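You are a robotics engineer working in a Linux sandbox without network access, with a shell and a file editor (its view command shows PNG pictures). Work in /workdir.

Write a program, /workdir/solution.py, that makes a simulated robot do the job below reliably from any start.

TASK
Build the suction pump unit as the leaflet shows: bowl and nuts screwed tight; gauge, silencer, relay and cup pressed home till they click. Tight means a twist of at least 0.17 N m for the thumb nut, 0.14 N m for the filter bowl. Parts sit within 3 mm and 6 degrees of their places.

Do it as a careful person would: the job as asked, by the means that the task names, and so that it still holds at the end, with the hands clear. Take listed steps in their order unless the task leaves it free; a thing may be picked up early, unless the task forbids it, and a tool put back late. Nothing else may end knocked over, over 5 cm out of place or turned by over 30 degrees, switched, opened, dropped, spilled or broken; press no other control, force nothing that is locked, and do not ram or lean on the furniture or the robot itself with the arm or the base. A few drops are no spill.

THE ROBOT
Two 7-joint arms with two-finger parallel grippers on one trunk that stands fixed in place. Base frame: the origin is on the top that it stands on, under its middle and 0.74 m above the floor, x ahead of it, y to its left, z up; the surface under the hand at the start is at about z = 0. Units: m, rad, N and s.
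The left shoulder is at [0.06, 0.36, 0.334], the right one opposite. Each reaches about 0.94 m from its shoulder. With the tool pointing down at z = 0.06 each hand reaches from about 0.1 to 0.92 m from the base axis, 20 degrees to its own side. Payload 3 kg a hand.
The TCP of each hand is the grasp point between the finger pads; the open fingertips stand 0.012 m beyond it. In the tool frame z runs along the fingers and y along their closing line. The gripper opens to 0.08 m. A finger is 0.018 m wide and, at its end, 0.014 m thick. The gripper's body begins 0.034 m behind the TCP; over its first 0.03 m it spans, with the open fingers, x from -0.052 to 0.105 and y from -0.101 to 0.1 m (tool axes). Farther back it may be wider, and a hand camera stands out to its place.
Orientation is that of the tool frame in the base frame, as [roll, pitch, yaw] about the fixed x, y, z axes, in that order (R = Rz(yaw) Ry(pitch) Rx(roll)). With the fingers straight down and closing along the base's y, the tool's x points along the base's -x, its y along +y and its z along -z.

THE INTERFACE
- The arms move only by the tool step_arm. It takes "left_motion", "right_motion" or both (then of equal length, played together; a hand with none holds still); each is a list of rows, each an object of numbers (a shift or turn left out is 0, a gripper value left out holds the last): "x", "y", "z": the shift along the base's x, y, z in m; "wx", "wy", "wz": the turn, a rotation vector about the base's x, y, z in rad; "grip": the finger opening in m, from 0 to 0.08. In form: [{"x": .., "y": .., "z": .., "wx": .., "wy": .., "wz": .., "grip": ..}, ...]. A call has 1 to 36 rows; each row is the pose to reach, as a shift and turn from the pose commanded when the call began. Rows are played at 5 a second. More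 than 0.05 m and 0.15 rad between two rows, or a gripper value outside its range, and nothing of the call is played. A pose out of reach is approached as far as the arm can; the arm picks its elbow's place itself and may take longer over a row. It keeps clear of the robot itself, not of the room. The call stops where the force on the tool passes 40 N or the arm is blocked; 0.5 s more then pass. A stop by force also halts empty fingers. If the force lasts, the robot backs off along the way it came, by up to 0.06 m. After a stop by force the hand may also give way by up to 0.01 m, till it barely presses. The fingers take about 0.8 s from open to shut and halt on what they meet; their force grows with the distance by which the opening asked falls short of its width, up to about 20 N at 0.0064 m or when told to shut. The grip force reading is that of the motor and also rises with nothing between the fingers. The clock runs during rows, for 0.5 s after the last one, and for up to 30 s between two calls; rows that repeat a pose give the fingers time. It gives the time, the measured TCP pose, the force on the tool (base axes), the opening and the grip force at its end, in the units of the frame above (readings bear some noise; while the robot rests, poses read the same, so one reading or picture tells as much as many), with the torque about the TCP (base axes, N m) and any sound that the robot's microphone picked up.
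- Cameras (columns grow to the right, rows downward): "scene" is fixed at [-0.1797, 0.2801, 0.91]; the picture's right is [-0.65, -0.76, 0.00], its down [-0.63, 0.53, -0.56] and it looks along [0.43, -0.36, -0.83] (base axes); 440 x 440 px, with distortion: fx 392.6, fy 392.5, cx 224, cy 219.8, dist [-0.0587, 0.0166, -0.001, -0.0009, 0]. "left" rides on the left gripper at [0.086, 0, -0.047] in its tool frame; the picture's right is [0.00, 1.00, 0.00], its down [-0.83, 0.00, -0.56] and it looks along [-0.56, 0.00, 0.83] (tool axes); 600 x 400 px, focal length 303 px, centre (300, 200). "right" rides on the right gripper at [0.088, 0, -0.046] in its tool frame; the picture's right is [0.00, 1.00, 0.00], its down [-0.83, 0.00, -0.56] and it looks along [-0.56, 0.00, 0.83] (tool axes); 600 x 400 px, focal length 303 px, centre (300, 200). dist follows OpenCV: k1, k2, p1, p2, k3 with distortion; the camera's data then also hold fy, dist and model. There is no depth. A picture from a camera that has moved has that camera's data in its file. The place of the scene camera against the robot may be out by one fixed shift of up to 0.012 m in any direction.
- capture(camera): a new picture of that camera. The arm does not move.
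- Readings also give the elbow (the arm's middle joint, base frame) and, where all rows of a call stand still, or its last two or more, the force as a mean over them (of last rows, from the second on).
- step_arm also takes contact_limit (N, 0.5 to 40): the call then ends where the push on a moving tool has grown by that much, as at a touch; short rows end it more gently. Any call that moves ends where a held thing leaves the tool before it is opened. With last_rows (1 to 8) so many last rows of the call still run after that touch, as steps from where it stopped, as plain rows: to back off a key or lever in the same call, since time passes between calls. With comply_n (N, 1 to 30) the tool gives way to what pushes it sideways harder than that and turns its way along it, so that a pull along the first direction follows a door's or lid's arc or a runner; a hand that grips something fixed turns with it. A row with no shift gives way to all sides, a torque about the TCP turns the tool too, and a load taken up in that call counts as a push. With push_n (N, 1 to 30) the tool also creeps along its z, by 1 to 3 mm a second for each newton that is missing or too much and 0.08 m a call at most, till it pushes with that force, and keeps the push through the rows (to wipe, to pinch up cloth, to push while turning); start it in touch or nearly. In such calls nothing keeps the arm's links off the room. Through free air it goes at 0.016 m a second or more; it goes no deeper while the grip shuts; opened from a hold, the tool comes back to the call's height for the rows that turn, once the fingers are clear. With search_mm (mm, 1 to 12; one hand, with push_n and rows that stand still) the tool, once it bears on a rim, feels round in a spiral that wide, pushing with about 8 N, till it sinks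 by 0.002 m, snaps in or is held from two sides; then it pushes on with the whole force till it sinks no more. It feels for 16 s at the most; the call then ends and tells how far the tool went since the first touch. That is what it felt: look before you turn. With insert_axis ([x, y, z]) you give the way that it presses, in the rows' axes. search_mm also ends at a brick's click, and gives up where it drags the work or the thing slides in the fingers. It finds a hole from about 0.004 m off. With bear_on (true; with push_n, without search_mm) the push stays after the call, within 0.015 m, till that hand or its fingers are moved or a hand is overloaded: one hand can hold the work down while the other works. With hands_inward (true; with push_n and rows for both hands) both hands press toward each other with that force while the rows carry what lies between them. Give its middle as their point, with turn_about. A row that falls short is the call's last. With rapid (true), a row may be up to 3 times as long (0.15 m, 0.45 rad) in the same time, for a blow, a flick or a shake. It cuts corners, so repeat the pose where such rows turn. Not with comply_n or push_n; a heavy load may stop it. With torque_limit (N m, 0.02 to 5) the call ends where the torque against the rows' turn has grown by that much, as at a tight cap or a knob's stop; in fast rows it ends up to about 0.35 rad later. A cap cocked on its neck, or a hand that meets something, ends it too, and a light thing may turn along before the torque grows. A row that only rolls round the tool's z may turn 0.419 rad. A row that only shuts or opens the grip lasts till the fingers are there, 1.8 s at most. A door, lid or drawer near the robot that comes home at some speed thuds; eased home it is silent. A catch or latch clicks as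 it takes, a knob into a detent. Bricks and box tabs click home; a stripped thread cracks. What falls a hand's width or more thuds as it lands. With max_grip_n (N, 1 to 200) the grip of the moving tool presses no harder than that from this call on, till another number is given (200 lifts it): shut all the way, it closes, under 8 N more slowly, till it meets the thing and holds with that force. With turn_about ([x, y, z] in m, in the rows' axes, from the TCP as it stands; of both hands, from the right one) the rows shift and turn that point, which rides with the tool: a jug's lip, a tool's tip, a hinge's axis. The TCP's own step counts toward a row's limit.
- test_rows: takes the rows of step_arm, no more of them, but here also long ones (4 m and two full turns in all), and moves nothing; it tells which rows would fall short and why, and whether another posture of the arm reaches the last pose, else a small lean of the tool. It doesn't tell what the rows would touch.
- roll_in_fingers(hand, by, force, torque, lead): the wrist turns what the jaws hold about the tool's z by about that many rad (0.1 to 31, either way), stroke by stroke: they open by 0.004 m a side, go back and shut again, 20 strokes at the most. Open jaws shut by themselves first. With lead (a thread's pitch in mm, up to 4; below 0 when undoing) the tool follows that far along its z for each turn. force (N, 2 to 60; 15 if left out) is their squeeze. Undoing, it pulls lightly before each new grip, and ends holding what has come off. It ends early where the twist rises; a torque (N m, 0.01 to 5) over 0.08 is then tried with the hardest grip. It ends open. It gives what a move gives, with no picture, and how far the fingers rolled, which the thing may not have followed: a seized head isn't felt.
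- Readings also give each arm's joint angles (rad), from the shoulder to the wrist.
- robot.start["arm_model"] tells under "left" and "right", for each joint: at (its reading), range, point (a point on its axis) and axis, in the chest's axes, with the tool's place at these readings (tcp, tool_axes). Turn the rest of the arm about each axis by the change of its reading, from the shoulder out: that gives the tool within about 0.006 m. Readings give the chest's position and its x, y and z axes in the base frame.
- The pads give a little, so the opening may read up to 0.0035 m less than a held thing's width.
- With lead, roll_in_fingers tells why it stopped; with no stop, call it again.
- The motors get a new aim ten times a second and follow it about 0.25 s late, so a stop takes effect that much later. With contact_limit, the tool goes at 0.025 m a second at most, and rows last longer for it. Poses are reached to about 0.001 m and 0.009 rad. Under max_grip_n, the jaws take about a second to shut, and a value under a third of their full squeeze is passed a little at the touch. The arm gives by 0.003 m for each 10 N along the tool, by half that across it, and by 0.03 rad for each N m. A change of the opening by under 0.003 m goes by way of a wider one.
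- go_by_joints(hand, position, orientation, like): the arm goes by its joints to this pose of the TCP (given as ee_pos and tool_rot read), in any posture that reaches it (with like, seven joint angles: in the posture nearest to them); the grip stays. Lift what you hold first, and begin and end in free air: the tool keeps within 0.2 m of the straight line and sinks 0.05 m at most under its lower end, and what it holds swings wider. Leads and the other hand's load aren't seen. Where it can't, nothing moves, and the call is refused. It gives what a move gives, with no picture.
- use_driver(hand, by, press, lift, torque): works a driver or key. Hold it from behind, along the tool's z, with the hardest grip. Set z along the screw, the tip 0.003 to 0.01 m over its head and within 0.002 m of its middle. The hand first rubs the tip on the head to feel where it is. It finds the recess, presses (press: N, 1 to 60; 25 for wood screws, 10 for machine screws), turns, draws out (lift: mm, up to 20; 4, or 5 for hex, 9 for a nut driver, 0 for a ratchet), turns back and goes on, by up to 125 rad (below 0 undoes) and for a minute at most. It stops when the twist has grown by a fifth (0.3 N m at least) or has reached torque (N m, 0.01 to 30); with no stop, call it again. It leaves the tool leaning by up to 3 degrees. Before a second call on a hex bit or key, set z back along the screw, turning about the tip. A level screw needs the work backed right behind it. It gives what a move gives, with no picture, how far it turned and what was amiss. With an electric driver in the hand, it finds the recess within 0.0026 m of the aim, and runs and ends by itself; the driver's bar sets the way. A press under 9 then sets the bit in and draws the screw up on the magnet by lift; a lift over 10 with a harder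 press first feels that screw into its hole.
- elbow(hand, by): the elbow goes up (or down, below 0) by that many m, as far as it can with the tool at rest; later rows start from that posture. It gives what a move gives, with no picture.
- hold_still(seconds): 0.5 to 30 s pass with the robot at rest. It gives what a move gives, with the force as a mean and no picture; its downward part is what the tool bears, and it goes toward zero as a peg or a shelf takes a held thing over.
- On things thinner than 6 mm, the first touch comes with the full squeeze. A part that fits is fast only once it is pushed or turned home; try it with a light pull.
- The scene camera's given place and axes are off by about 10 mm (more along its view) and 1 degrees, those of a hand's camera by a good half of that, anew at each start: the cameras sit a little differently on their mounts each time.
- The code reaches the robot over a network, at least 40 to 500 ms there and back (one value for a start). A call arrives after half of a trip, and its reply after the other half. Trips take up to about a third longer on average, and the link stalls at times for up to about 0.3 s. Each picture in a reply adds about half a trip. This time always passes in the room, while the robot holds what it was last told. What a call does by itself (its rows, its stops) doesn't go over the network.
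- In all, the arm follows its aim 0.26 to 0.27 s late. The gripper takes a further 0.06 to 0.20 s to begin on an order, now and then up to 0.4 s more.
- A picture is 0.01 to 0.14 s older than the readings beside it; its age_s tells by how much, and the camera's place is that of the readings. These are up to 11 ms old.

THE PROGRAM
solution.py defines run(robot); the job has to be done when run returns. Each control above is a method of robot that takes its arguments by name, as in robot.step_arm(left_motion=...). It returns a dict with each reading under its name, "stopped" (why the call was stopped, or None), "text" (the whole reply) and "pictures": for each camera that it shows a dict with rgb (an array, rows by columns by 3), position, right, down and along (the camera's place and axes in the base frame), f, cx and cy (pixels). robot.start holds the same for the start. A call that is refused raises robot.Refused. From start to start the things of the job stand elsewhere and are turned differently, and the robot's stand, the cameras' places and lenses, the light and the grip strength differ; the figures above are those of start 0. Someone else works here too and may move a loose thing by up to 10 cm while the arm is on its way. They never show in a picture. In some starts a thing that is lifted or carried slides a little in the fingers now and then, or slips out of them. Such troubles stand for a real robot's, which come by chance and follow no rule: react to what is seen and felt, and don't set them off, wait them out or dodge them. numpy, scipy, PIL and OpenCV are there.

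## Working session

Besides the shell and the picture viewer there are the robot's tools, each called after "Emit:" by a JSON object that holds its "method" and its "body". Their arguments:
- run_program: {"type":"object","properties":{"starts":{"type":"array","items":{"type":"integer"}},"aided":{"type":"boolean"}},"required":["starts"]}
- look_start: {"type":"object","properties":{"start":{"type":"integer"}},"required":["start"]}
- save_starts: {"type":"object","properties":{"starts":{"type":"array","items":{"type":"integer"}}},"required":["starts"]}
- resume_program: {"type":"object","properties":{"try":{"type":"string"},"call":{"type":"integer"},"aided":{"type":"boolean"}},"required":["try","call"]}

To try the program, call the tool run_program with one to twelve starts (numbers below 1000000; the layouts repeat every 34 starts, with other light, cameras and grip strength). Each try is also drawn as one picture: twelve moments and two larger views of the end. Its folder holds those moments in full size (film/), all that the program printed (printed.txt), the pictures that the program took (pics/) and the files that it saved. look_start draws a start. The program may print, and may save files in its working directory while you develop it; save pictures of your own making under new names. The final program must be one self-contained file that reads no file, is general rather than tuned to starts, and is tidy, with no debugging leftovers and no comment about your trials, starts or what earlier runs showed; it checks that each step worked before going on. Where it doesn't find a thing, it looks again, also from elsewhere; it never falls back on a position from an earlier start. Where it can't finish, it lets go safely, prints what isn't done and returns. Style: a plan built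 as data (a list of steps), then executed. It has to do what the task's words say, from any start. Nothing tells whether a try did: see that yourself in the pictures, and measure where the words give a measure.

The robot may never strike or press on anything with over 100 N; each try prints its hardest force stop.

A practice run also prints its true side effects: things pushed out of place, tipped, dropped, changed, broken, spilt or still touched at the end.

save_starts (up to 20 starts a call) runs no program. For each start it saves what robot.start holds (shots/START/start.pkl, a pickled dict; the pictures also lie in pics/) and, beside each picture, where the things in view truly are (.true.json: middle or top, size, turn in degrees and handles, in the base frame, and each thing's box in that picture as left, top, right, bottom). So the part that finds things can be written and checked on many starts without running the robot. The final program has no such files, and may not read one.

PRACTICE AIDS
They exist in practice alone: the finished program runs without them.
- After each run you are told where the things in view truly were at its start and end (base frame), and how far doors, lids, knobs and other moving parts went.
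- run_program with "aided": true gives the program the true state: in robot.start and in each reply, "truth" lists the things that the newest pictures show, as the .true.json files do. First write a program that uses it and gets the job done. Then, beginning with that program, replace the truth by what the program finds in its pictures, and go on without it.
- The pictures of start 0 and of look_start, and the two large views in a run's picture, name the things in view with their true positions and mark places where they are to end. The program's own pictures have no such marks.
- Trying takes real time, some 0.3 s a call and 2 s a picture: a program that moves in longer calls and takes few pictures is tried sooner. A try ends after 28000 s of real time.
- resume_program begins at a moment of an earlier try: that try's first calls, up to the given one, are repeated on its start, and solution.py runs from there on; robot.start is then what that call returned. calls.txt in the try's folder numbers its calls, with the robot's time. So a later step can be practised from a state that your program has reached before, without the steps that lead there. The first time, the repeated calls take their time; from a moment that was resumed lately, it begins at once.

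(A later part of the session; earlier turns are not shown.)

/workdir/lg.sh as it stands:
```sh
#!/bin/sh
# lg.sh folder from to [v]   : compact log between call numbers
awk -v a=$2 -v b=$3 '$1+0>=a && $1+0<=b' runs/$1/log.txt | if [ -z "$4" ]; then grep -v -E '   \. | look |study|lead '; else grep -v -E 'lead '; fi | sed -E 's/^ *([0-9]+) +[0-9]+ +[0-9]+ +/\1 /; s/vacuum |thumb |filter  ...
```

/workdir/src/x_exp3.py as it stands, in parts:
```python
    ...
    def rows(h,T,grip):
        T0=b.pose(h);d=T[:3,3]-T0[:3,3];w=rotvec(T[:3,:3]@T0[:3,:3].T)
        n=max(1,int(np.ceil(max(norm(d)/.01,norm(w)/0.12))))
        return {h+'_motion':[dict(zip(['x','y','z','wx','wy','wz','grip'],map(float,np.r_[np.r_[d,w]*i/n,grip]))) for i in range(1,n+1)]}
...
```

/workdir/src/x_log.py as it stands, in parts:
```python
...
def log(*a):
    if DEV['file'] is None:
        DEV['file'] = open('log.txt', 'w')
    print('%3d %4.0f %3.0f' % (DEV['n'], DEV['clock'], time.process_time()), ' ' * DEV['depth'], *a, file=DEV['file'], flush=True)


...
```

```bash
cd /workdir; ls runs/023_start78 keep/023_start78 | head -30; for s in 78; do W=170 ./lg.sh 023_start$s 0 2000 | grep -v -E 'refit_chassis|close_on|in hand was|regard|examine|^[0-9]+ = \(<' | head -150; done
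```

```text
keep/023_start78:
log.txt
pics
shots.pkl
states.pkl

runs/023_start78:
calls.txt
film
film.png
log.txt
pics
printed.txt
shots.pkl
solution.py
states.pkl
0 survey 
6 wall_foot (view#6) = -0.587
28 !! travel right ([-1.923 -0.961 -0.771 -2.403 -0.101  1.089  0.202], [-2.155 -0.809 -0.63  -2.407 -0.04   1.105  0.002], [-2.454 -0.691 -0.417 -2.407  0.023  1.107 -0.
30 find_chassis (view#14, view#17, view#20, view#24)
54 wall_foot (view#6, view#14, view#17, view#20) = -0.59
54 WALL -0.590 <chassis [310 -170 41] t0 y-90 err[0.0 0.1 -0.2]> <stand [639 -234 156] t0 y-91> <panel [525 458 52] t0 y0> <board [292 -404 14] t0 y-91> <board [344 80 10
54 missing [] spare 44
54 carry_out pad
54 find pad
60 = <pad [429 -24 13] t15 y-126 err[-0.3 0.3 0.1]>
60 best None = (r:g0/15.5/w40 t15 c1.0, r:g0/15.5/w40 t0 c0.9)
60 pick <pad [429 -24 13] t15 y-126 err[-0.3 0.3 0.1]> r:g0/15.5/w40 t15 c1.0
68 best hold right g0/13.9/w40 = (r:g0/13.9/w40 t0 c1.3)
68 insert pad r:g0/13.9/w40 t0 c1.3
69 DEVIATED [-0.14  0.    0.14 -0.    0.01  0.   -0.01] [ 0.56 -0.03  0.14  2.79  0.01  0.38 -0.89]
85 measure pad right
86 SITS at 8.6 <pad [352 -119 15] t0 y90 err[-0.0 0.5 -0.4]> <chassis [310 -170 41] t0 y-90 err[0.1 0.5 -0.2]>
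86 = True
86 carry_out pump
86 find pump
93 = <pump [350 215 30] t0 y57 err[0.9 -0.3 0.4]>
93 best None = (r:g0/44.0/w28 t0 c0.1, r:g0/44.0/w28 t0 c0.6)
93 pick <pump [350 215 30] t0 y57 err[0.9 -0.3 0.4]> r:g0/44.0/w28 t0 c0.1
104 best hold right g0/43.9/w28 = (r:g0/43.9/w28 t0 c0.6)
104 insert pump r:g0/43.9/w28 t0 c0.6
108 = False
108 best hold right g3/44.4/w28 = (r:g3/44.4/w28 t3 c0.6)
108 insert pump r:g3/44.4/w28 t3 c0.6
119 measure pump right
120 SITS at 22.8 <pump [352 -120 53] t0 y180 err[0.8 1.1 1.6]> <chassis [310 -170 41] t0 y-90 err[-0.2 0.1 -0.2]>
120 = True
120 carry_out plate
120 find plate
126 = <plate [430 80 23] t0 y90 err[0.0 0.1 -0.5]>
126 best None = (r:g0/9.5/w46 t0 c0.0, r:g0/9.5/w46 t0 c0.6)
126 pick <plate [430 80 23] t0 y90 err[0.0 0.1 -0.5]> r:g0/9.5/w46 t0 c0.0
137 best hold right g0/11.0/w46 = (r:g0/11.0/w46 t0 c0.6)
137 insert plate r:g0/11.0/w46 t0 c0.6
149 measure plate right
150 SITS at 43.5 <plate [352 -120 46] t0 y90 err[-0.0 -0.9 1.0]> <chassis [310 -170 41] t0 y-90 err[-0.0 0.1 -0.2]>
150 = True
150 carry_out nut
150 find nut
155 = <nut [169 -212 7] t0 y75 err[-0.1 -0.4 -0.5]>
155 best None = (l:g0/17.0/w23 t0 c0.7, l:g0/17.0/w23 t0 c0.5)
155 pick <nut [169 -212 7] t0 y75 err[-0.1 -0.4 -0.5]> l:g0/17.0/w23 t0 c0.7
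168 !! feel  the nut slipped out of the fingers
168 .. pick  the nut slipped out of the fingers
168 find nut
172 = <nut [160 57 6] t0 y-64 err[-0.2 -0.7 -0.5]>
172 best None = (r:g0/17.0/w23 t0 c0.4, r:g0/17.0/w23 t0 c0.5)
172 pick <nut [160 57 6] t0 y-64 err[-0.2 -0.7 -0.5]> r:g0/17.0/w23 t0 c0.4
177 DEVIATED [-0.13  0.    0.13  0.   -0.03  0.    0.02] [ 0.95  0.08  0.38  2.64 -0.07  0.43 -1.4 ]
183 best hold right g0/16.7/w23 = (r:g0/16.7/w23 t0 c0.5)
183 insert nut r:g0/16.7/w23 t0 c0.5
272 set_down 
278 !! insert  the nut would not go on
278 find nut
285 = <nut [279 69 14] t0 y-30 err[-0.1 -0.0 -0.5]>
285 best None = (r:g0/17.0/w23 t0 c0.3, r:g0/17.0/w23 t0 c0.5)
285 pick <nut [279 69 14] t0 y-30 err[-0.1 -0.0 -0.5]> r:g0/17.0/w23 t0 c0.3
296 best hold right g0/17.1/w23 = (r:g0/17.1/w23 t0 c0.5)
296 insert nut r:g0/17.1/w23 t0 c0.5
383 set_down 
389 !! insert  the nut would not go on
389 find nut
396 = <nut [281 69 14] t0 y-1 err[-0.3 -0.2 -0.5]>
396 best None = (r:g0/17.0/w23 t0 c0.3, r:g0/17.0/w23 t0 c0.5)
396 pick <nut [281 69 14] t0 y-1 err[-0.3 -0.2 -0.5]> r:g0/17.0/w23 t0 c0.3
407 best hold right g0/16.8/w23 = (r:g0/16.8/w23 t0 c0.5)
407 insert nut r:g0/16.8/w23 t0 c0.5
445 measure nut right
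446 SITS at 54.0 <nut [352 -70 61] t0 y30 err[-0.0 0.4 0.5]> <chassis [310 -170 41] t0 y-90 err[-0.0 0.4 -0.2]>
446 = True
446 screw nut
446 screwing  = (l:g0/17.0/w23 t0 c1.5, 1.8)
517 measure nut left False
518 SITS at 48.1 <nut [352 -70 55] t0 y30 err[0.3 -0.7 0.6]> <chassis [310 -170 41] t0 y-90 err[0.5 -0.8 -0.2]>
518 !! screw  the nut is not tight
518 screw nut
518 screwing  = (r:g0/17.0/w23 t0 c1.5, 1.8)
550 measure nut right True
551 SITS at 48.2 <nut [352 -69 55] t0 y30 err[0.1 0.4 0.7]> <chassis [310 -169 41] t0 y-90 err[0.3 0.3 -0.2]>
551 carry_out nut
551 find nut
558 = <nut [554 184 7] t0 y101 err[-0.4 0.2 0.4]>
558 best None = (l:g0/17.0/w23 t0 c0.5, l:g0/17.0/w23 t0 c0.5)
558 pick <nut [554 184 7] t0 y101 err[-0.4 0.2 0.4]> l:g0/17.0/w23 t0 c0.5
566 best hold left g0/14.8/w23 = (l:g0/14.8/w23 t0 c0.5)
566 insert nut l:g0/14.8/w23 t0 c0.5
579 measure nut left
580 SITS at 54.5 <nut [352 -169 61] t0 y-90 err[0.2 0.0 1.0]> <chassis [310 -169 41] t0 y-90 err[0.2 -0.0 -0.2]>
580 = True
580 screw nut
580 screwing  = (l:g0/17.0/w23 t0 c1.5, 1.8)
648 measure nut left False
649 SITS at 47.8 <nut [353 -168 54] t0 y-90 err[0.9 -0.5 0.3]> <chassis [311 -169 41] t0 y-90 err[0.9 0.5 -0.2]>
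649 !! screw  the nut is not tight
649 screw nut
649 screwing  = (l:g0/17.0/w23 t0 c1.9, 1.8)
677 measure nut left True
678 SITS at 48.2 <nut [353 -168 55] t0 y-90 err[-0.3 -0.3 0.7]> <chassis [311 -168 41] t0 y-90 err[-0.3 -0.3 -0.2]>
678 carry_out coil
678 find coil
679 DEVIATED [ 0.12 -0.   -0.12  0.01 -0.   -0.01 -0.  ] [-0.03 -0.03  0.27  2.   -0.2   1.17 -0.33]
685 REFUSED go_by_joints was refused: it found no way there; nothing moved [-0.21 -1.3   0.09  2.54  0.21  1.34 -0.79]
688 = <coil [183 -398 23] t0 y5 err[-0.6 -0.1 0.0]>
688 best None = (l:g30/25.1/w28 t30 c2.0, l:g30/25.1/w28 t30 c1.5)
688 pick <coil [183 -398 23] t0 y5 err[-0.6 -0.1 0.0]> l:g30/25.1/w28 t30 c2.0
704 best hold left g30/24.5/w28 = (l:g30/24.5/w28 t30 c1.5)
704 insert coil l:g30/24.5/w28 t30 c1.5
735 measure coil left
736 SITS at 37.2 <coil [269 -261 52] t0 y-75 err[0.2 -0.5 0.2]> <chassis [311 -168 41] t0 y-90 err[-0.2 -0.3 -0.2]>
736 = True
736 carry_out element
736 find element
737 DEVIATED [ 0.11  0.   -0.1   0.   -0.   -0.   -0.  ] [ 0.29 -0.04  0.03  2.08 -0.01  0.79 -0.03]
741 DEVIATED [-0.23  0.    0.24  0.    0.01 -0.   -0.01] [ 1.82 -0.05 -0.52  2.71 -0.45  0.81 -2.  ]
742 DEVIATED [-0.23  0.01  0.24 -0.    0.01 -0.   -0.01] [ 1.82 -0.05 -0.52  2.71 -0.45  0.81 -2.  ]
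744 = <element [186 -91 15] t0 y-55 err[-0.6 0.4 -0.0]>
744 best None = (l:g0/20.0/w19 t0 c0.1, l:g0/20.0/w19 t0 c0.5)
744 pick <element [186 -91 15] t0 y-55 err[-0.6 0.4 -0.0]> l:g0/20.0/w19 t0 c0.1
754 best hold left g0/19.5/w19 = (l:g0/19.5/w19 t0 c0.5)
754 insert element l:g0/19.5/w19 t0 c0.5
763 measure element left
764 SITS at 34.7 <element [269 -192 50] t0 y-60 err[0.1 1.7 1.7]> <chassis [311 -168 41] t0 y-90 err[0.1 -0.2 -0.2]>
764 = True
764 carry_out nut
764 find nut
771 = ()
774 DEVIATED [ 0.18 -0.   -0.17  0.    0.   -0.   -0.  ] [-1.19  0.01  0.87  2.81  0.03  0.33  1.23]
775 DEVIATED [ 0.18 -0.   -0.17  0.    0.   -0.   -0.01] [-1.19  0.01  0.87  2.81  0.03  0.33  1.23]
778 = ()
782 DEVIATED [ 0.2   0.   -0.2  -0.   -0.02  0.    0.01] [-0.53 -0.03  0.38  2.86  0.02  0.32 -0.17]
783 DEVIATED [ 0.2   0.   -0.2  -0.   -0.02  0.    0.02] [-0.53 -0.03  0.38  2.86  0.02  0.32 -0.17]
784 DEVIATED [-0.24  0.01  0.25 -0.    0.03 -0.   -0.02] [ 0.75 -0.04 -0.93  2.86 -0.09  0.32  0.43]
785 DEVIATED [-0.24  0.01  0.25 -0.    0.03 -0.   -0.02] [ 0.75 -0.04 -0.93  2.86 -0.09  0.32  0.43]
787 = ()
788 DEVIATED [ 0.33  0.   -0.34 -0.   -0.03  0.    0.02] [-0.71 -0.03  0.58  2.87 -0.    0.31 -1.17]
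789 DEVIATED [ 0.33  0.   -0.34 -0.   -0.03  0.    0.02] [-0.71 -0.03  0.58  2.87 -0.    0.31 -1.17]
795 = ()
802 = ()
806 = <nut [147 -195 7] t178 y-174 err[-0.3 0.2 0.4]>
806 best None = None
806 make_room <nut [147 -195 7] t178 y-174 err[-0.3 0.2 0.4]> [269.3 -260.3 72.5]
806 snatching  = l:None t15 c2.5
806 pick <nut [147 -195 7] t178 y-174 err[-0.3 0.2 0.4]> l:None t15 c2.5
818 set_down 
825 find nut
829 = <nut [278 68 11] t7 y-61 err[-0.2 0.2 -3.8] T180>
```

```bash
cd /workdir; W=170 ./lg.sh 023_start78 177 235 v | cut -c1-170; echo; W=170 ./lg.sh 023_start78 425 446 v
```

```text
177 DEVIATED [-0.13  0.    0.13  0.   -0.03  0.    0.02] [ 0.95  0.08  0.38  2.64 -0.07  0.43 -1.4 ]
180 . r rows5 [-0.1 0.2 -80.2] lim6 > [160.3 56.7 42.3] F [1. 0. 0.] o39.8 g0   
181 . r rows9 [-0.8 0.6 -25.3] lim4 > [157.6 57.7 16.6] F [-0.  0.  1.] o39.8 g0   
182 . r grip 0.0 > [157.6 57.6 16.7] F [-0. -0.  0.] o21.9 g32   
182 close_on right <nut [159 57 6] t0 y159 err[-0.5 -0.7 -0.5]> [159.5 57.3 17.0] 0.0232 = g0/16.7/w23
183 . r rows6 [-0.0 -0.0 105.3] lim10 > [159.7 58.8 121.2] F [-0.  0. -1.] o21.9 g32   
183 best hold right g0/16.7/w23 = (r:g0/16.7/w23 t0 c0.5)
183 insert nut r:g0/16.7/w23 t0 c0.5
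186 regard (view#186) = 0.0004555
186 in hand was <nut [352 -70 111] t0 y30 err[-0.1 -0.1 -0.5]> now <nut [352 -70 112] t0 y30 err[-0.1 -0.1 -0.1]>
186 refit_chassis view#186 (<nut [352 -70 112] t0 y30 err[-0.1 -0.1 -0.1]>) = 0.00023
187 . r rows2 [0.3 0.3 -38.1] lim5 > [354.1 -68.2 84.0] F [ 1. -0. -1.] o21.9 g32   
188 . r rows1 [-0.2 -0.4 -0.2] lim- > [354.0 -68.3 83.8] F [ 0.  0. -1.] o21.9 g31   
189 . r rows1 [-0.1 -0.4 -0.1] lim- > [353.9 -69.8 83.6] F [ 0.  1. -0.] o21.9 g32   
190 . r rows1 [-0.1 0.5 0.0] lim- > [353.9 -69.8 83.5] F [ 0. -0.  0.] o21.9 g32   
191 . r rows1 [-0.1 0.5 0.1] lim- > [353.4 -69.4 83.4] F [-0.  1. -1.] o21.9 g32   
192 . r rows9 [0.0 0.0 -8.0] lim3 > [353.6 -68.4 77.7] F [ 0. -1. -0.] o21.9 g32 STOP row 7 (right hand): the force on the tool changed by as much as was asked
193 . r rows1 [0.0 0.0 9.9] lim12 > [354.3 -69.0 88.9] F [ 0. -0. -0.] o21.9 g32   
194 regard (view#194) = 8.428e-05
194 in hand was <nut [353 -70 79] t0 y30 err[0.6 0.1 0.1]> now <nut [353 -70 79] t0 y30 err[0.6 0.1 0.1]>
194 refit_chassis view#194 (<nut [353 -70 79] t0 y30 err[0.6 0.1 0.1]>) = 0.0001601
195 . r rows1 [-0.5 0.2 -5.3] lim5 > [352.3 -68.2 83.2] F [-0. -1. -0.] o21.9 g31   
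196 . r rows1 [0.9 -0.4 0.2] lim- > [353.7 -69.0 83.1] F [-1.  1.  0.] o21.9 g32   
197 . r rows8 [0.0 0.0 -8.0] lim3 > [353.6 -67.8 79.8] F [ 0. -1. -0.] o21.9 g32 STOP row 6 (right hand): the force on the tool changed by as much as was asked
198 . r rows1 [0.0 0.0 7.8] lim12 > [353.9 -69.4 87.8] F [-0. -0. -0.] o21.9 g32   
199 regard (view#199) = 2.547e-05
199 in hand was <nut [352 -70 78] t0 y30 err[0.2 -0.3 0.0]> now <nut [352 -70 78] t0 y30 err[0.2 -0.3 0.0]>
199 refit_chassis view#199 (<nut [352 -70 78] t0 y30 err[0.2 -0.3 0.0]>) = 0.0001755
200 . r rows1 [0.5 1.1 -4.2] lim5 > [353.2 -67.4 83.5] F [-0. -0. -1.] o21.9 g32   
201 . r rows1 [0.7 -0.5 0.0] lim- > [353.8 -67.1 83.0] F [ 1. -0. -1.] o21.9 g32   
202 . r rows1 [0.3 -0.7 0.3] lim- > [354.7 -68.0 83.1] F [-1. -0. -0.] o21.9 g32   
203 . r rows1 [-0.2 -0.2 0.3] lim- > [354.7 -67.8 84.1] F [ 0. -0. -1.] o21.9 g32   
204 . r rows1 [-0.2 -0.3 -0.3] lim- > [354.9 -69.4 83.8] F [-0.  0. -0.] o21.9 g32   
205 . r rows8 [0.0 0.0 -8.0] lim3 > [354.7 -68.7 79.8] F [ 0. -1.  0.] o21.9 g32 STOP row 5 (right hand): the force on the tool changed by as much as was asked
206 . r rows1 [0.0 0.0 7.8] lim12 > [354.4 -69.1 88.2] F [ 0. -0.  1.] o21.9 g32   
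207 regard (view#207) = 2.362e-05
207 in hand was <nut [353 -70 78] t0 y30 err[-0.3 -0.0 0.4]> now <nut [353 -70 78] t0 y30 err[-0.3 -0.0 0.4]>
207 refit_chassis view#207 (<nut [353 -70 78] t0 y30 err[-0.3 -0.0 0.4]>) = 0.0002564
208 . r rows1 [-1.5 0.8 -4.6] lim5 > [353.3 -67.7 84.0] F [-0.  0. -0.] o21.9 g32   
209 . r rows1 [-0.2 -0.3 -0.3] lim- > [353.3 -67.8 84.1] F [ 0.  1. -1.] o21.9 g32   
210 . r rows1 [-0.2 -0.3 -0.3] lim- > [352.9 -67.3 83.9] F [ 0. -0.  0.] o21.9 g32   
211 . r rows1 [0.0 -0.6 -0.2] lim- > [353.2 -69.0 83.5] F [0. 1. 0.] o21.9 g32   
212 . r rows1 [-0.2 0.4 0.0] lim- > [353.1 -69.1 83.4] F [-0.  0. -1.] o21.9 g32   
213 . r rows9 [0.0 0.0 -8.0] lim3 > [353.3 -68.8 77.7] F [-0.  1. -0.] o21.9 g32 STOP row 9 (right hand): the force on the tool changed by as much as was asked
214 . r rows1 [0.0 0.0 9.9] lim12 > [352.6 -69.7 87.1] F [-0.  0. -0.] o21.9 g32   
215 regard (view#215) = 3.274e-05
215 in hand was <nut [351 -71 77] t0 y30 err[-0.1 0.4 0.3]> now <nut [351 -71 77] t0 y30 err[-0.1 0.4 0.3]>
215 refit_chassis view#215 (<nut [351 -71 77] t0 y30 err[-0.1 0.4 0.3]>) = 0.0002667
216 . r rows1 [0.7 0.2 -3.5] lim5 > [354.1 -69.8 83.7] F [-0.  1. -1.] o21.9 g32   
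217 . r rows1 [-0.5 0.2 -0.1] lim- > [353.3 -68.8 82.7] F [-0. -0. -0.] o21.9 g32   
218 . r rows1 [-0.0 -0.4 0.5] lim- > [353.0 -70.0 84.4] F [-0. -0.  1.] o21.9 g33   
219 . r rows1 [0.2 0.3 -0.5] lim- > [353.8 -69.1 84.1] F [ 1. -1. -1.] o21.9 g32   
220 . r rows1 [-0.3 -0.2 -0.3] lim- > [353.2 -70.1 83.0] F [ 0.  0. -1.] o21.9 g32   
221 . r rows8 [0.0 0.0 -8.0] lim3 > [352.8 -69.2 80.2] F [ 1.  0. -0.] o21.9 g32 STOP row 6 (right hand): the force on the tool changed by as much as was asked
222 . r rows1 [0.0 0.0 7.4] lim12 > [351.4 -69.6 87.1] F [ 0.  0. -1.] o21.9 g32   
223 regard (view#223) = 3.257e-05
223 in hand was <nut [350 -70 77] t0 y30 err[-0.3 0.5 0.3]> now <nut [350 -70 77] t0 y30 err[-0.3 0.5 0.3]>
223 refit_chassis view#223 (<nut [350 -70 77] t0 y30 err[-0.3 0.5 0.3]>) = 0.0002877
224 . r rows1 [3.0 0.1 -3.5] lim5 > [355.6 -69.7 83.4] F [ 0.  1. -1.] o21.9 g32   
225 . r rows1 [-0.7 0.1 0.1] lim- > [354.5 -69.5 83.3] F [ 0. -0.  1.] o21.9 g32   
226 . r rows8 [0.0 0.0 -8.0] lim3 > [355.4 -69.2 80.5] F [-1. -1. -0.] o21.9 g32 STOP row 6 (right hand): the force on the tool changed by as much as was asked
227 . r rows1 [0.0 0.0 7.1] lim12 > [355.1 -69.6 86.0] F [-0. -0.  1.] o21.9 g32   
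228 regard (view#228) = 1.589e-05
228 in hand was <nut [353 -70 76] t0 y30 err[0.4 -0.5 0.2]> now <nut [353 -70 76] t0 y30 err[0.4 -0.5 0.2]>
228 refit_chassis view#228 (<nut [353 -70 76] t0 y30 err[0.4 -0.5 0.2]>) = 0.0005214
229 . r rows1 [-1.7 2.2 -2.4] lim5 > [353.5 -67.6 85.0] F [-0.  0. -1.] o21.9 g32   
230 . r rows8 [0.0 0.0 -8.0] lim3 > [354.7 -66.4 80.5] F [ 0. -0. -0.] o21.9 g32 STOP row 6 (right hand): the force on the tool changed by as much as was asked
231 . r rows1 [0.0 0.0 7.1] lim12 > [353.6 -66.8 87.3] F [ 0.  0. -0.] o21.9 g31   
232 regard (view#232) = 4.654e-05
232 in hand was <nut [352 -68 77] t0 y30 err[-0.0 0.3 0.5]> now <nut [352 -68 77] t0 y30 err[0.0 0.3 0.5]>
232 refit_chassis view#232 (<nut [352 -68 77] t0 y30 err[0.0 0.3 0.5]>) = 0.0003245
233 . r rows1 [-1.4 -1.4 -3.7] lim5 > [351.8 -68.6 83.8] F [-1.  0. -0.] o21.9 g32   
234 . r rows1 [0.2 0.2 -0.1] lim- > [351.8 -68.6 83.9] F [ 0.  0. -1.] o21.9 g32   
235 . r rows1 [0.2 0.2 -0.2] lim- > [352.5 -68.1 83.3] F [-0. -0.  0.] o21.9 g32   

425 . r rows1 [0.0 0.0 8.0] lim12 > [351.9 -68.3 87.9] F [ 0. -0.  0.] o21.6 g32   
426 regard (view#426) = 3.114e-05
426 in hand was <nut [352 -68 78] t0 y30 err[0.3 0.9 0.6]> now <nut [352 -68 78] t0 y30 err[0.3 0.9 0.6]>
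426 refit_chassis view#426 (<nut [352 -68 78] t0 y30 err[0.3 0.9 0.6]>) = 0.0003107
427 . r rows1 [0.5 -0.7 -3.8] lim5 > [352.3 -70.3 83.6] F [ 0. -0. -0.] o21.6 g32   
428 . r rows1 [0.0 0.8 0.3] lim- > [352.3 -68.8 83.8] F [-0.  0.  0.] o21.6 g32   
429 . r rows8 [0.0 0.0 -8.0] lim3 > [353.4 -68.8 80.7] F [0. 1. 0.] o21.6 g32 STOP row 5 (right hand): the force on the tool changed by as much as was asked
430 . r rows1 [0.0 0.0 7.4] lim12 > [354.3 -69.3 87.8] F [-0.  0. -1.] o21.6 g32   
431 regard (view#431) = 2.463e-05
431 in hand was <nut [355 -69 78] t0 y30 err[0.7 -0.1 -0.5]> now <nut [355 -69 78] t0 y30 err[0.6 -0.1 -0.4]>
431 refit_chassis view#431 (<nut [355 -69 78] t0 y30 err[0.6 -0.1 -0.4]>) = 0.0002875
432 . r rows1 [-3.1 0.1 -3.8] lim5 > [350.4 -69.6 83.6] F [-0. -0. -0.] o21.6 g32   
433 . r rows1 [0.5 0.2 0.3] lim- > [350.8 -67.9 84.3] F [-0.  0. -1.] o21.6 g32   
434 . r rows1 [0.3 -0.8 -0.2] lim- > [350.7 -69.6 84.1] F [ 0. -0.  0.] o21.6 g32   
435 . r rows1 [0.3 0.2 -0.0] lim- > [350.6 -69.7 83.9] F [ 0. -0. -0.] o21.6 g32   
436 . r rows1 [0.4 0.3 0.1] lim- > [350.7 -69.6 84.0] F [-1.  0. -1.] o21.6 g32   
437 . r rows8 [0.0 0.0 -8.0] lim3 > [351.8 -69.2 77.5] F [ 0. -0. -0.] o21.6 g32 STOP row 8 (right hand): the force on the tool changed by as much as was asked
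438 . r rows1 [0.0 0.0 10.5] lim12 > [350.0 -68.7 89.6] F [ 0. -0.  0.] o21.6 g32   
439 regard (view#439) = 8.319e-06
439 in hand was <nut [350 -68 79] t0 y30 err[0.3 0.5 0.4]> now <nut [350 -68 79] t0 y30 err[0.3 0.5 0.4]>
439 refit_chassis view#439 (<nut [350 -68 79] t0 y30 err[0.3 0.5 0.4]>) = 0.0004973
440 . r rows1 [1.0 -1.7 -5.6] lim5 > [352.1 -71.2 83.2] F [-0. -0. -0.] o21.6 g32   
441 . r rows1 [-0.6 0.5 0.5] lim- > [351.1 -70.4 84.5] F [ 0. -1.  0.] o21.6 g32   
442 . r rows8 [0.0 0.0 -8.0] lim3 > [351.7 -70.0 75.2] F [ 1. -0.  0.] o21.6 g32   
443 . r rows6 [0.0 0.0 -8.9] lim4 > [352.0 -69.7 70.1] F [ 1.  0. -1.] o21.6 g33 STOP row 5 (right hand): the force on the tool changed by as much as was asked
444 . r grip 30.2 > [352.0 -69.6 71.4] F [-0.  0. -0.] o30.6 g0   
445 . r rows3 [-0.0 -0.0 50.4] lim10 > [351.4 -69.8 119.8] F [-1. -0. -0.] o30.6 g0   
445 measure nut right
446 refit_chassis view#446 = 0.0002669
446 SITS at 54.0 <nut [352 -70 61] t0 y30 err[-0.0 0.4 0.5]> <chassis [310 -170 41] t0 y-90 err[-0.0 0.4 -0.2]>
446 = True
446 screw nut
446 screwing  = (l:g0/17.0/w23 t0 c1.5, 1.8)
```

```bash
cd /workdir; cat > t60.py <<'E'
import re,glob,numpy as np
np.set_printoptions(precision=2,suppress=True,linewidth=160)
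for f in sorted(glob.glob('runs/023_*/log.txt')):
    L=open(f).read().split('\n')
    out=[];cur=None
    for l in L:
        m=re.match(r'\s*(\d+)\s+(\d+)\s+\d+\s+insert (.*?) ([lr]):g(\d+)',l)
        if m: cur=[m[3].split()[-1][:4],m[4]+m[5],0]; out.append(cur)
        if 'regard (' in l and cur: cur[2]+=1
        if '!! insert' in l and cur: cur[1]+='X'
    print(f[5:17],' '.join('%s:%s/%d'%tuple(c) for c in out))
    # wander
    prev={};E=[]
    for l in L:
        m=re.match(r'\s*(\d+)\s+\d+\s+\d+\s+\. ([lr]) (.*?) > \[(.*?)\]',l)
        if not m: continue
        n,h,what,pos=int(m[1]),m[2],m[3],np.array(m[4].split(),float)
        r=re.match(r'rows(\d+) \[(.*?)\] lim(\S+)',what)
        if r and h in prev and prev[h][0]==n-1 and 'STOP' not in l and not prev[h][2]:
            c=np.array(r[2].split(),float)
            E.append((h,r[3],*c,*(pos-prev[h][1]-c)))
        prev[h]=(n,pos,'STOP' in l)
    for h in 'lr':
        A=np.array([e[2:] for e in E if e[0]==h and e[1]=='-' and abs(e[4])<1.5]).reshape(-1,6)
        B=np.array([e[2:] for e in E if e[0]==h and e[1]=='3' and e[4]==-8]).reshape(-1,6)
        if len(A)>2: print('    ',h,'trim n',len(A),'sd',A[:,3:].std(0),' down n',len(B),'mean',B[:,3:].mean(0) if len(B) else '','sd',B[:,3:].std(0) if len(B) else '')
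E
python3 t60.py; grep -h -i -E 'search_mm|felt round|drag' -r runs/00[5-9]*/printed.txt runs/01[0-3]*/printed.txt | cut -c1-260 | head -30
```

```text
023_start100 pad:r0/2 pump:l0/1 plat:r0/1 nut:r0/6 nut:r15X/12 nut:r0X/12 nut:r0X/12
     l trim n 35 sd [0.43 0.39 0.42]  down n 1 mean [-0.1 -0.8  0.4] sd [0. 0. 0.]
     r trim n 154 sd [0.51 0.46 0.49]  down n 3 mean [0.   0.6  0.13] sd [0.28 0.5  0.66]
023_start69/ pad:l0/1 pump:l0/1 plat:l0/1 nut:l15/1
     l trim n 122 sd [0.53 0.55 0.5 ]  down n 4 mean [ 0.12 -0.15 -0.07] sd [0.26 0.39 0.13]
023_start70/ 
023_start72/ pad:r0/1 pump:r30/1 plat:r0/2 nut:r0/2
     l trim n 138 sd [0.57 0.54 0.66]  down n 0 mean  sd 
     r trim n 48 sd [0.52 0.58 0.66]  down n 5 mean [ 0.5   0.18 -0.22] sd [0.49 0.55 1.28]
023_start76/ 
023_start77/ pad:r0/1 pump:r15/1 plat:r0/1 nut:l0/2 nut:l0/1 coil:r30/1 elem:r15/12 elem:r15/5 nut:l0/1 bowl:l15/2 bowl:l18/1 bowl:l14/1
     l trim n 89 sd [0.47 0.44 0.42]  down n 5 mean [ 0.06 -0.36  0.44] sd [0.32 0.63 0.34]
     r trim n 66 sd [0.5  0.41 0.42]  down n 6 mean [-0.03  0.05  0.22] sd [0.6  0.48 0.4 ]
023_start78/ pad:r0/2 pump:r0/1 pump:r3/1 plat:r0/1 nut:r0X/12 nut:r0X/12 nut:r0/5 nut:l0/1 coil:l30/3 elem:l0/2 nut:l15/1 nut:l1/1
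     l trim n 88 sd [0.58 0.52 0.56]  down n 6 mean [-0.02 -0.02 -0.07] sd [0.54 0.57 0.65]
     r trim n 115 sd [0.49 0.58 0.48]  down n 4 mean [ 0.1  -0.12 -0.42] sd [0.78 0.55 0.76]
023_start79/ pad:r0/1 pump:l0/1
     r trim n 4 sd [0.56 0.48 0.21]  down n 1 mean [-0.4  0.  -0.4] sd [0. 0. 0.]
023_start81/ pad:r15/1 pump:r0/1 pump:r9/1 plat:l0/1 nut:l0/4 nut:r0/1 coil:l0/3 elem:l0/4 nut:l30/3 bowl:r30/0 bowl:r30/1
     l trim n 111 sd [0.5  0.55 0.67]  down n 7 mean [-0.   -0.04  0.04] sd [0.74 0.85 0.67]
     r trim n 16 sd [0.49 0.73 0.82]  down n 4 mean [-0.35  0.38  0.7 ] sd [0.51 0.33 0.42]
023_start82/ pad:l0/1 pad:l3/1 pump:l0/1 plat:l0X/12
     l trim n 37 sd [0.45 0.41 0.55]  down n 10 mean [ 0.31 -0.02  0.5 ] sd [0.39 0.48 0.56]
023_start95/ pad:r15/2 pump:r0/1 pump:r3/1 plat:r0/3 nut:r0/1
     l trim n 146 sd [0.6  0.47 0.51]  down n 0 mean  sd 
     r trim n 57 sd [0.59 0.48 0.6 ]  down n 6 mean [-0.43  0.23  0.13] sd [0.74 1.   0.74]
023_start99/ pad:r0/1 pad:r8/2 pad:r2/1 pump:r0/1 pump:r9/1 pump:r12/1 plat:r0X/12
     r trim n 45 sd [0.39 0.43 0.48]  down n 3 mean [-0.03 -0.4   0.43] sd [0.17 0.29 0.69]
```

```bash
cd /workdir; grep -l search_mm runs/*/calls.txt | head -20; grep -h search_mm runs/*/calls.txt | cut -c1-300 | head -30; sed -n 100,130p runs/023_start78/calls.txt | cut -c1-250
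```

```text
100 176.7 s capture
101 181.5 s step_arm
102 183.9 s step_arm
103 185.1 s step_arm
104 190.0 s step_arm
105 192.4 s go_by_joints
106 192.6 s test_rows
107 192.7 s capture
108 193.7 s step_arm
109 196.8 s go_by_joints
110 196.9 s test_rows
111 197.0 s capture
112 200.8 s step_arm
113 201.7 s step_arm
114 202.5 s step_arm
115 203.4 s step_arm
116 205.8 s step_arm
117 207.1 s step_arm
118 208.1 s step_arm
119 212.0 s step_arm
120 212.2 s capture
121 216.7 s go_by_joints
122 219.3 s go_by_joints
123 221.1 s go_by_joints
124 221.2 s capture
125 224.9 s go_by_joints
126 225.0 s capture
127 228.5 s go_by_joints
128 230.4 s go_by_joints
129 231.4 s step_arm
130 233.1 s go_by_joints
```

```bash
cd /workdir; grep -l search_mm runs/*/solution.py | head -20; for d in runs/009_start17 runs/010_start2 ; do ls $d; grep -i -n -E 'search|felt|spiral|since the first' $d/printed.txt | cut -c1-330 | head -20; done
```

```text
runs/009_start17/solution.py
runs/009_start2/solution.py
runs/009_start27/solution.py
runs/010_start17/solution.py
runs/010_start2/solution.py
runs/010_start27/solution.py
calls.txt
data.pkl
film.png
log.txt
printed.txt
solution.py
calls.txt
film.png
log.txt
printed.txt
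solution.py
```

```bash
cd /workdir; grep -n -B6 -A10 search_mm runs/010_start2/solution.py | head -60; for d in runs/009_* runs/010_*; do echo $d; grep -i -E 'search|felt|spiral|first touch|sank' $d/log.txt | cut -c1-420 | head -14; done
```

```text
789-            move(h,H@S@G);D=inv(H@S@G)@b.pose(h);E.append(np.r_[D[:3,3]*1e3,rotvec(D[:3,:3])*1e3].round(1).tolist())
790-        log('  settle',E)
791-        snap(h,'above '+name,name,b.pose(h)[:3,3])
792-        move(h,shift(0,0,-.004)@S@G,tag='insert',contact_limit=4,step=.004)
793-        snap(h,'touch '+name,name,b.pose(h)[:3,3])
794-        click=name in('relay','suction cup','vacuum gauge','bronze silencer')
795:        still(h,'search',n=5,push_n=20 if click else 8,search_mm=4)
796-        snap(h,'pushed '+name,name,b.pose(h)[:3,3])
797-        if click:
798-            still(h,'push',n=10,push_n=28)
799-            snap(h,'pushed2 '+name,name,b.pose(h)[:3,3])
800-        if name in('thumb nut','filter bowl'):
801-            for k in range(3):
802-                r=b.call('roll_in_fingers',hand=h,by=25,torque=0.25,lead=1.0 if name=='thumb nut' else 2.,force=15);st(h,r,'roll')
803-                snap(h,'rolled '+name,name,b.pose(h)[:3,3])
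804-        still(h,'open',grip=w*MM+.008)
805-        move(h,shift(0,0,.07)@b.pose(h),tag='up')
runs/009_start17
  search t28 [-49.1  42.8  21.6] F [-0.5  0.9  1. ] T [-0.03, -0.04, 0.0] op 0.0395 20.9 | stopped in row 5 (right hand): it sank and bears again, or is held from two sides; the commanded pose is now the measured one | right joints allow a turn about the tool's z of: [3.84, -3.665] the right tool went since the first touch: [0.0015, -0.0015, 0.0002] stopped in row 5 (right hand): it sank and bears again, or is held f
  search t55 [-48.5  44.1  67.2] F [-0.1  1.2  1.4] T [-0.02, -0.04, -0.05] op 0.0279 20.7 | stopped in row 5 (right hand): it sank and bears again, or is held from two sides; the commanded pose is now the measured one | right joints allow a turn about the tool's z of: [2.269, -5.236] the right tool went since the first touch: [0.0005, -0.0017, 0.0003] stopped in row 5 (right hand): it sank and bears again, or is hel
runs/009_start2
  search t36 [-51.3  43.4  54.7] F [-1.2 -0.8 -0.7] T [-0.07, -0.02, 0.03] op 0.0275 39.2 | stopped in row 5 (left hand): it sank and bears again, or is held from two sides; the commanded pose is now the measured one | left joints allow a turn about the tool's z of: [3.84, -3.316] the left tool went since the first touch: [0.0016, 0.0015, 0.0002] stopped in row 5 (left hand): it sank and bears again, or is held from 
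  search t86 [ 2.6 41.9 88.3] F [-0.8 -2.6  7.9] T [-0.05, -0.2, 0.04] op 0.0496 39.0 | None | right joints allow a turn about the tool's z of: [2.967, -3.491] the right tool went since the first touch: [-0.0003, 0.0009, -0.0001] {'the right tool went since the first touch': [-0.0003, 0.0009, -0.0001]}
  search t141 [-101.9   39.4   90.4] F [-5.6 -2.2  8.6] T [-0.07, -0.16, -0.05] op 0.0215 39.3 | None | right joints allow a turn about the tool's z of: [2.967, -4.189] the right tool went since the first touch: [-0.002, 0.0038, -0.0007] stops so far: 1, the hardest at 40 N {'the right tool went since the first touch': [-0.002, 0.0038, -0.0007], 'stops so far': '1, the hardest at 40 N'}
  search t203 [ 0.4 41.7 67.9] F [0.6 0.9 0.6] T [0.01, -0.01, 0.01] op 0.0215 39.3 | stopped in row 5 (right hand): it sank and bears again, or is held from two sides; the commanded pose is now the measured one | right joints allow a turn about the tool's z of: [2.793, -4.538] the right tool went since the first touch: [-0.0004, 0.0, -0.0111] stops so far: 2, the hardest at 40 N stopped in row 5 (right hand): it san
  search t423 [ -28.5 -224.   102. ] F [-0.8 -0.3  0.2] T [-0.04, -0.03, 0.0] op 0.0 29.7 | None | left joints allow a turn about the tool's z of: [4.887, 0.0] stops so far: 2, the hardest at 40 N {'stops so far': '2, the hardest at 40 N'}
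  search t476 [135.2 -82.6 120.9] F [ 0.   0.  -0.2] T [0.01, -0.01, -0.03] op 0.0001 30.3 | None | left joints allow a turn about the tool's z of: [4.363, 0.0] stops so far: 3, the hardest at 49 N {'stops so far': '3, the hardest at 49 N'}
  search t525 [ 24.  -42.5  69.5] F [-0.4  0.4  0. ] T [-0.03, -0.01, -0.05] op 0.0352 38.3 | stopped in row 5 (left hand): it sank and bears again, or is held from two sides; the commanded pose is now the measured one | left joints allow a turn about the tool's z of: [4.538, -2.443] the left tool went since the first touch: [0.0, 0.0, 0.0] stops so far: 3, the hardest at 49 N stopped in row 5 (left hand): it sank an
  search t680 [ 83.5 186.1  68.4] F [-1.2  0.3  0.1] T [-0.06, -0.09, 0.01] op 0.0 29.2 | None | left joints allow a turn about the tool's z of: [2.793, -3.491] stops so far: 3, the hardest at 49 N {'stops so far': '3, the hardest at 49 N'}
runs/009_start27
  search t36 [-49.   42.5  23.2] F [-0.3  0.   0. ] T [-0.01, -0.01, 0.0] op 0.0392 42.3 | stopped in row 5 (right hand): it sank and bears again, or is held from two sides; the commanded pose is now the measured one | right joints allow a turn about the tool's z of: [3.665, -3.665] the right tool went since the first touch: [-0.0001, -0.0019, 0.0] stopped in row 5 (right hand): it sank and bears again, or is held fr
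  search t84 [-49.7  41.4  66.5] F [ 0.6 -3.9  4.3] T [-0.12, 0.06, 0.07] op 0.0277 43.5 | None | left joints allow a turn about the tool's z of: [3.665, -3.316] the left tool went since the first touch: [-0.0001, -0.0003, 0.0] {'the left tool went since the first touch': [-0.0001, -0.0003, 0.0]}
  search t133 [-14.3  50.2  93.6] F [-0.1 -1.4  6.2] T [-0.13, -0.14, 0.0] op 0.0499 42.9 | None | right joints allow a turn about the tool's z of: [2.967, -2.618] the right tool went since the first touch: [0.0089, 0.001, 0.0002] {'the right tool went since the first touch': [0.0089, 0.001, 0.0002]}
  search t174 [-249.5  281.1  134.7] F [-0.6 -0.3 -0.5] T [-0.01, -0.01, -0.03] op 0.0 33.2 | stopped in row 5 (left hand): it sank and bears again, or is held from two sides; the commanded pose is now the measured one | left joints allow a turn about the tool's z of: [3.665, -3.142] the left tool went since the first touch: [-0.0028, 0.0029, -0.0343] stopped in row 5 (left hand): it sank and bears again, or is held 
  search t236 [-205.9   68.4   89.9] F [ 0.1  0.3 -0.2] T [0.0, -0.03, 0.01] op 0.0 33.6 | None | left joints allow a turn about the tool's z of: [4.014, -3.142] stops so far: 2, the hardest at 40 N {'stops so far': '2, the hardest at 40 N'}
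  search t287 [ 91.7 -42.6  70.2] F [-0.9  1.8  3.6] T [0.08, -0.04, 0.04] op 0.0263 43.2 | stopped in row 5 (left hand): it sank and bears again, or is held from two sides; the commanded pose is now the measured one | left joints allow a turn about the tool's z of: [4.363, -1.571] the left tool went since the first touch: [0.0006, -0.0009, -0.0012] stops so far: 2, the hardest at 40 N stopped in row 5 (left hand): i
runs/010_start17
  search t29 [-49.6  42.8  21.7] F [-0.3  1.4  1.2] T [0.01, 0.01, -0.02] op 0.0391 21.3 |  row 5 (right hand): it sank and bears again, or is held from two sides | the right tool went since the first touch: [0.0012, -0.0007, 0.0001] {'the right tool went since the first touch': [0.0012, -0.0007, 0.0001], 'stopped in row 5 (right hand)': 'it sank and bears again, or is held from two sides; the commanded pose is now t
  search t57 [-48.5  41.8  67.5] F [0.7 0.7 0.5] T [0.01, 0.01, 0.03] op 0.0275 20.9 |  row 5 (right hand): it sank and bears again, or is held from two sides | the right tool went since the first touch: [0.0011, -0.0026, 0.0007] {'the right tool went since the first touch': [0.0011, -0.0026, 0.0007], 'stopped in row 5 (right hand)': 'it sank and bears again, or is held from two sides; the commanded pose is now the m
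  search t87 [-48.8  40.8  50.6] F [1.  1.1 0.4] T [-0.02, -0.01, -0.03] op 0.0453 21.1 |  row 5 (right hand): it sank and bears again, or is held from two sides | the right tool went since the first touch: [-0.0012, -0.0008, 0.0001] {'the right tool went since the first touch': [-0.0012, -0.0008, 0.0001], 'stopped in row 5 (right hand)': 'it sank and bears again, or is held from two sides; the commanded pose is now 
  search t123 [ 91.2 -42.1  58. ] F [0.3 0.4 0.7] T [0.01, 0.02, -0.02] op 0.0257 21.3 |  row 5 (left hand): it sank and bears again, or is held from two sides | the left tool went since the first touch: [-0.0011, 0.0016, -0.0004] {'the left tool went since the first touch': [-0.0011, 0.0016, -0.0004], 'stopped in row 5 (left hand)': 'it sank and bears again, or is held from two sides; the commanded pose is now the m
  search t153 [ 25.6 -41.   54.9] F [0.7 0.3 0.3] T [0.0, 0.02, 0.0] op 0.0188 20.6 |  row 5 (left hand): it sank and bears again, or is held from two sides | the left tool went since the first touch: [0.001, -0.0012, 0.0] {'the left tool went since the first touch': [0.001, -0.0012, 0.0], 'stopped in row 5 (left hand)': 'it sank and bears again, or is held from two sides; the commanded pose is now the measured one'}
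  search t209 [53.  41.5 50.1] F [-0.4  0.   0.7] T [0.0, 0.0, -0.03] op 0.0152 20.9 |  row 5 (right hand): it sank and bears again, or is held from two sides | the right tool went since the first touch: [-0.0004, -0.0009, -0.0002] stops so far: 1, the hardest at 40 N {'the right tool went since the first touch': [-0.0004, -0.0009, -0.0002], 'stops so far': '1, the hardest at 40 N', 'stopped in row 5 (right hand)': '
runs/010_start2
  search t49 [-50.5  41.4  55.2] F [-0.4 -0.8  6.4] T [0.02, 0.12, -0.02] op 0.0277 38.8 |  | the left tool went since the first touch: [-0.0003, 0.0016, 0.0] {'the left tool went since the first touch': [-0.0003, 0.0016, 0.0]}
  search t84 [-50.1  40.8  50.1] F [ 0.2 -0.1 -1. ] T [-0.01, 0.0, 0.02] op 0.0451 38.9 |  row 5 (left hand): it sank and bears again, or is held from two sides | the left tool went since the first touch: [-0.0018, 0.0006, -0.0002] {'the left tool went since the first touch': [-0.0018, 0.0006, -0.0002], 'stopped in row 5 (left hand)': 'it sank and bears again, or is held from two sides; the commanded pose is now the 
  search t122 [ 25.  -41.2  55.4] F [-0.9  0.6  2.2] T [0.0, -0.01, 0.02] op 0.0174 39.0 |  row 5 (left hand): it sank and bears again, or is held from two sides | the left tool went since the first touch: [0.0013, 0.0002, 0.0] {'the left tool went since the first touch': [0.0013, 0.0002, 0.0], 'stopped in row 5 (left hand)': 'it sank and bears again, or is held from two sides; the commanded pose is now the measured 
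  search t158 [ 91.4 -42.6  87.3] F [ 0.8 -0.3 -0.3] T [0.0, 0.0, 0.0] op 0.0216 39.0 |  row 5 (left hand): it sank and bears again, or is held from two sides | the left tool went since the first touch: [-0.0001, 0.0001, -0.0001] {'the left tool went since the first touch': [-0.0001, 0.0001, -0.0001], 'stopped in row 5 (left hand)': 'it sank and bears again, or is held from two sides; the commanded pose is now the me
  search t367 [ 22.5 -46.1  68.9] F [ 5.8 -2.9  1.9] T [0.06, -0.18, 0.04] op 0.0354 38.5 |  | the left tool went since the first touch: [-0.0034, 0.0015, 0.0] {'the left tool went since the first touch': [-0.0034, 0.0015, 0.0]}
  search t513 [56.7 47.1 49.1] F [ 0.5 -0.5  1.4] T [0.0, 0.01, 0.0] op 0.0153 38.9 |  row 5 (left hand): it sank and bears again, or is held from two sides | the left tool went since the first touch: [0.004, -0.0038, -0.0161] {'the left tool went since the first touch': [0.004, -0.0038, -0.0161], 'stopped in row 5 (left hand)': 'it sank and bears again, or is held from two sides; the commanded pose is now the measur
runs/010_start27
  search t37 [-48.7  42.7  26.8] F [-1.3  1.1  0.7] T [0.02, 0.03, -0.03] op 0.039 43.1 |  row 5 (right hand): it sank and bears again, or is held from two sides | the right tool went since the first touch: [0.0012, -0.0015, 0.0] {'the right tool went since the first touch': [0.0012, -0.0015, 0.0], 'stopped in row 5 (right hand)': 'it sank and bears again, or is held from two sides; the commanded pose is now the meas
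  search t77 [-47.8  42.7  67.8] F [0.4 0.8 1.4] T [0.0, 0.03, 0.01] op 0.0276 43.6 |  row 5 (left hand): it sank and bears again, or is held from two sides | the left tool went since the first touch: [0.0, -0.0019, 0.0004] {'the left tool went since the first touch': [0.0, -0.0019, 0.0004], 'stopped in row 5 (left hand)': 'it sank and bears again, or is held from two sides; the commanded pose is now the measured one
  search t118 [-50.5  42.6  49.3] F [ 0.1 -0.3  0.4] T [0.02, -0.01, 0.02] op 0.0448 42.4 |  row 5 (right hand): it sank and bears again, or is held from two sides | the right tool went since the first touch: [0.0005, 0.0, 0.0001] {'the right tool went since the first touch': [0.0005, 0.0, 0.0001], 'stopped in row 5 (right hand)': 'it sank and bears again, or is held from two sides; the commanded pose is now the meas
  search t180 [ 90.2 -44.   69.5] F [  6.4 -12.6   4.5] T [-0.09, 0.0, 0.0] op 0.0254 43.1 |  | the left tool went since the first touch: [-0.0013, 0.0012, 0.0] {'the left tool went since the first touch': [-0.0013, 0.0012, 0.0]}
```

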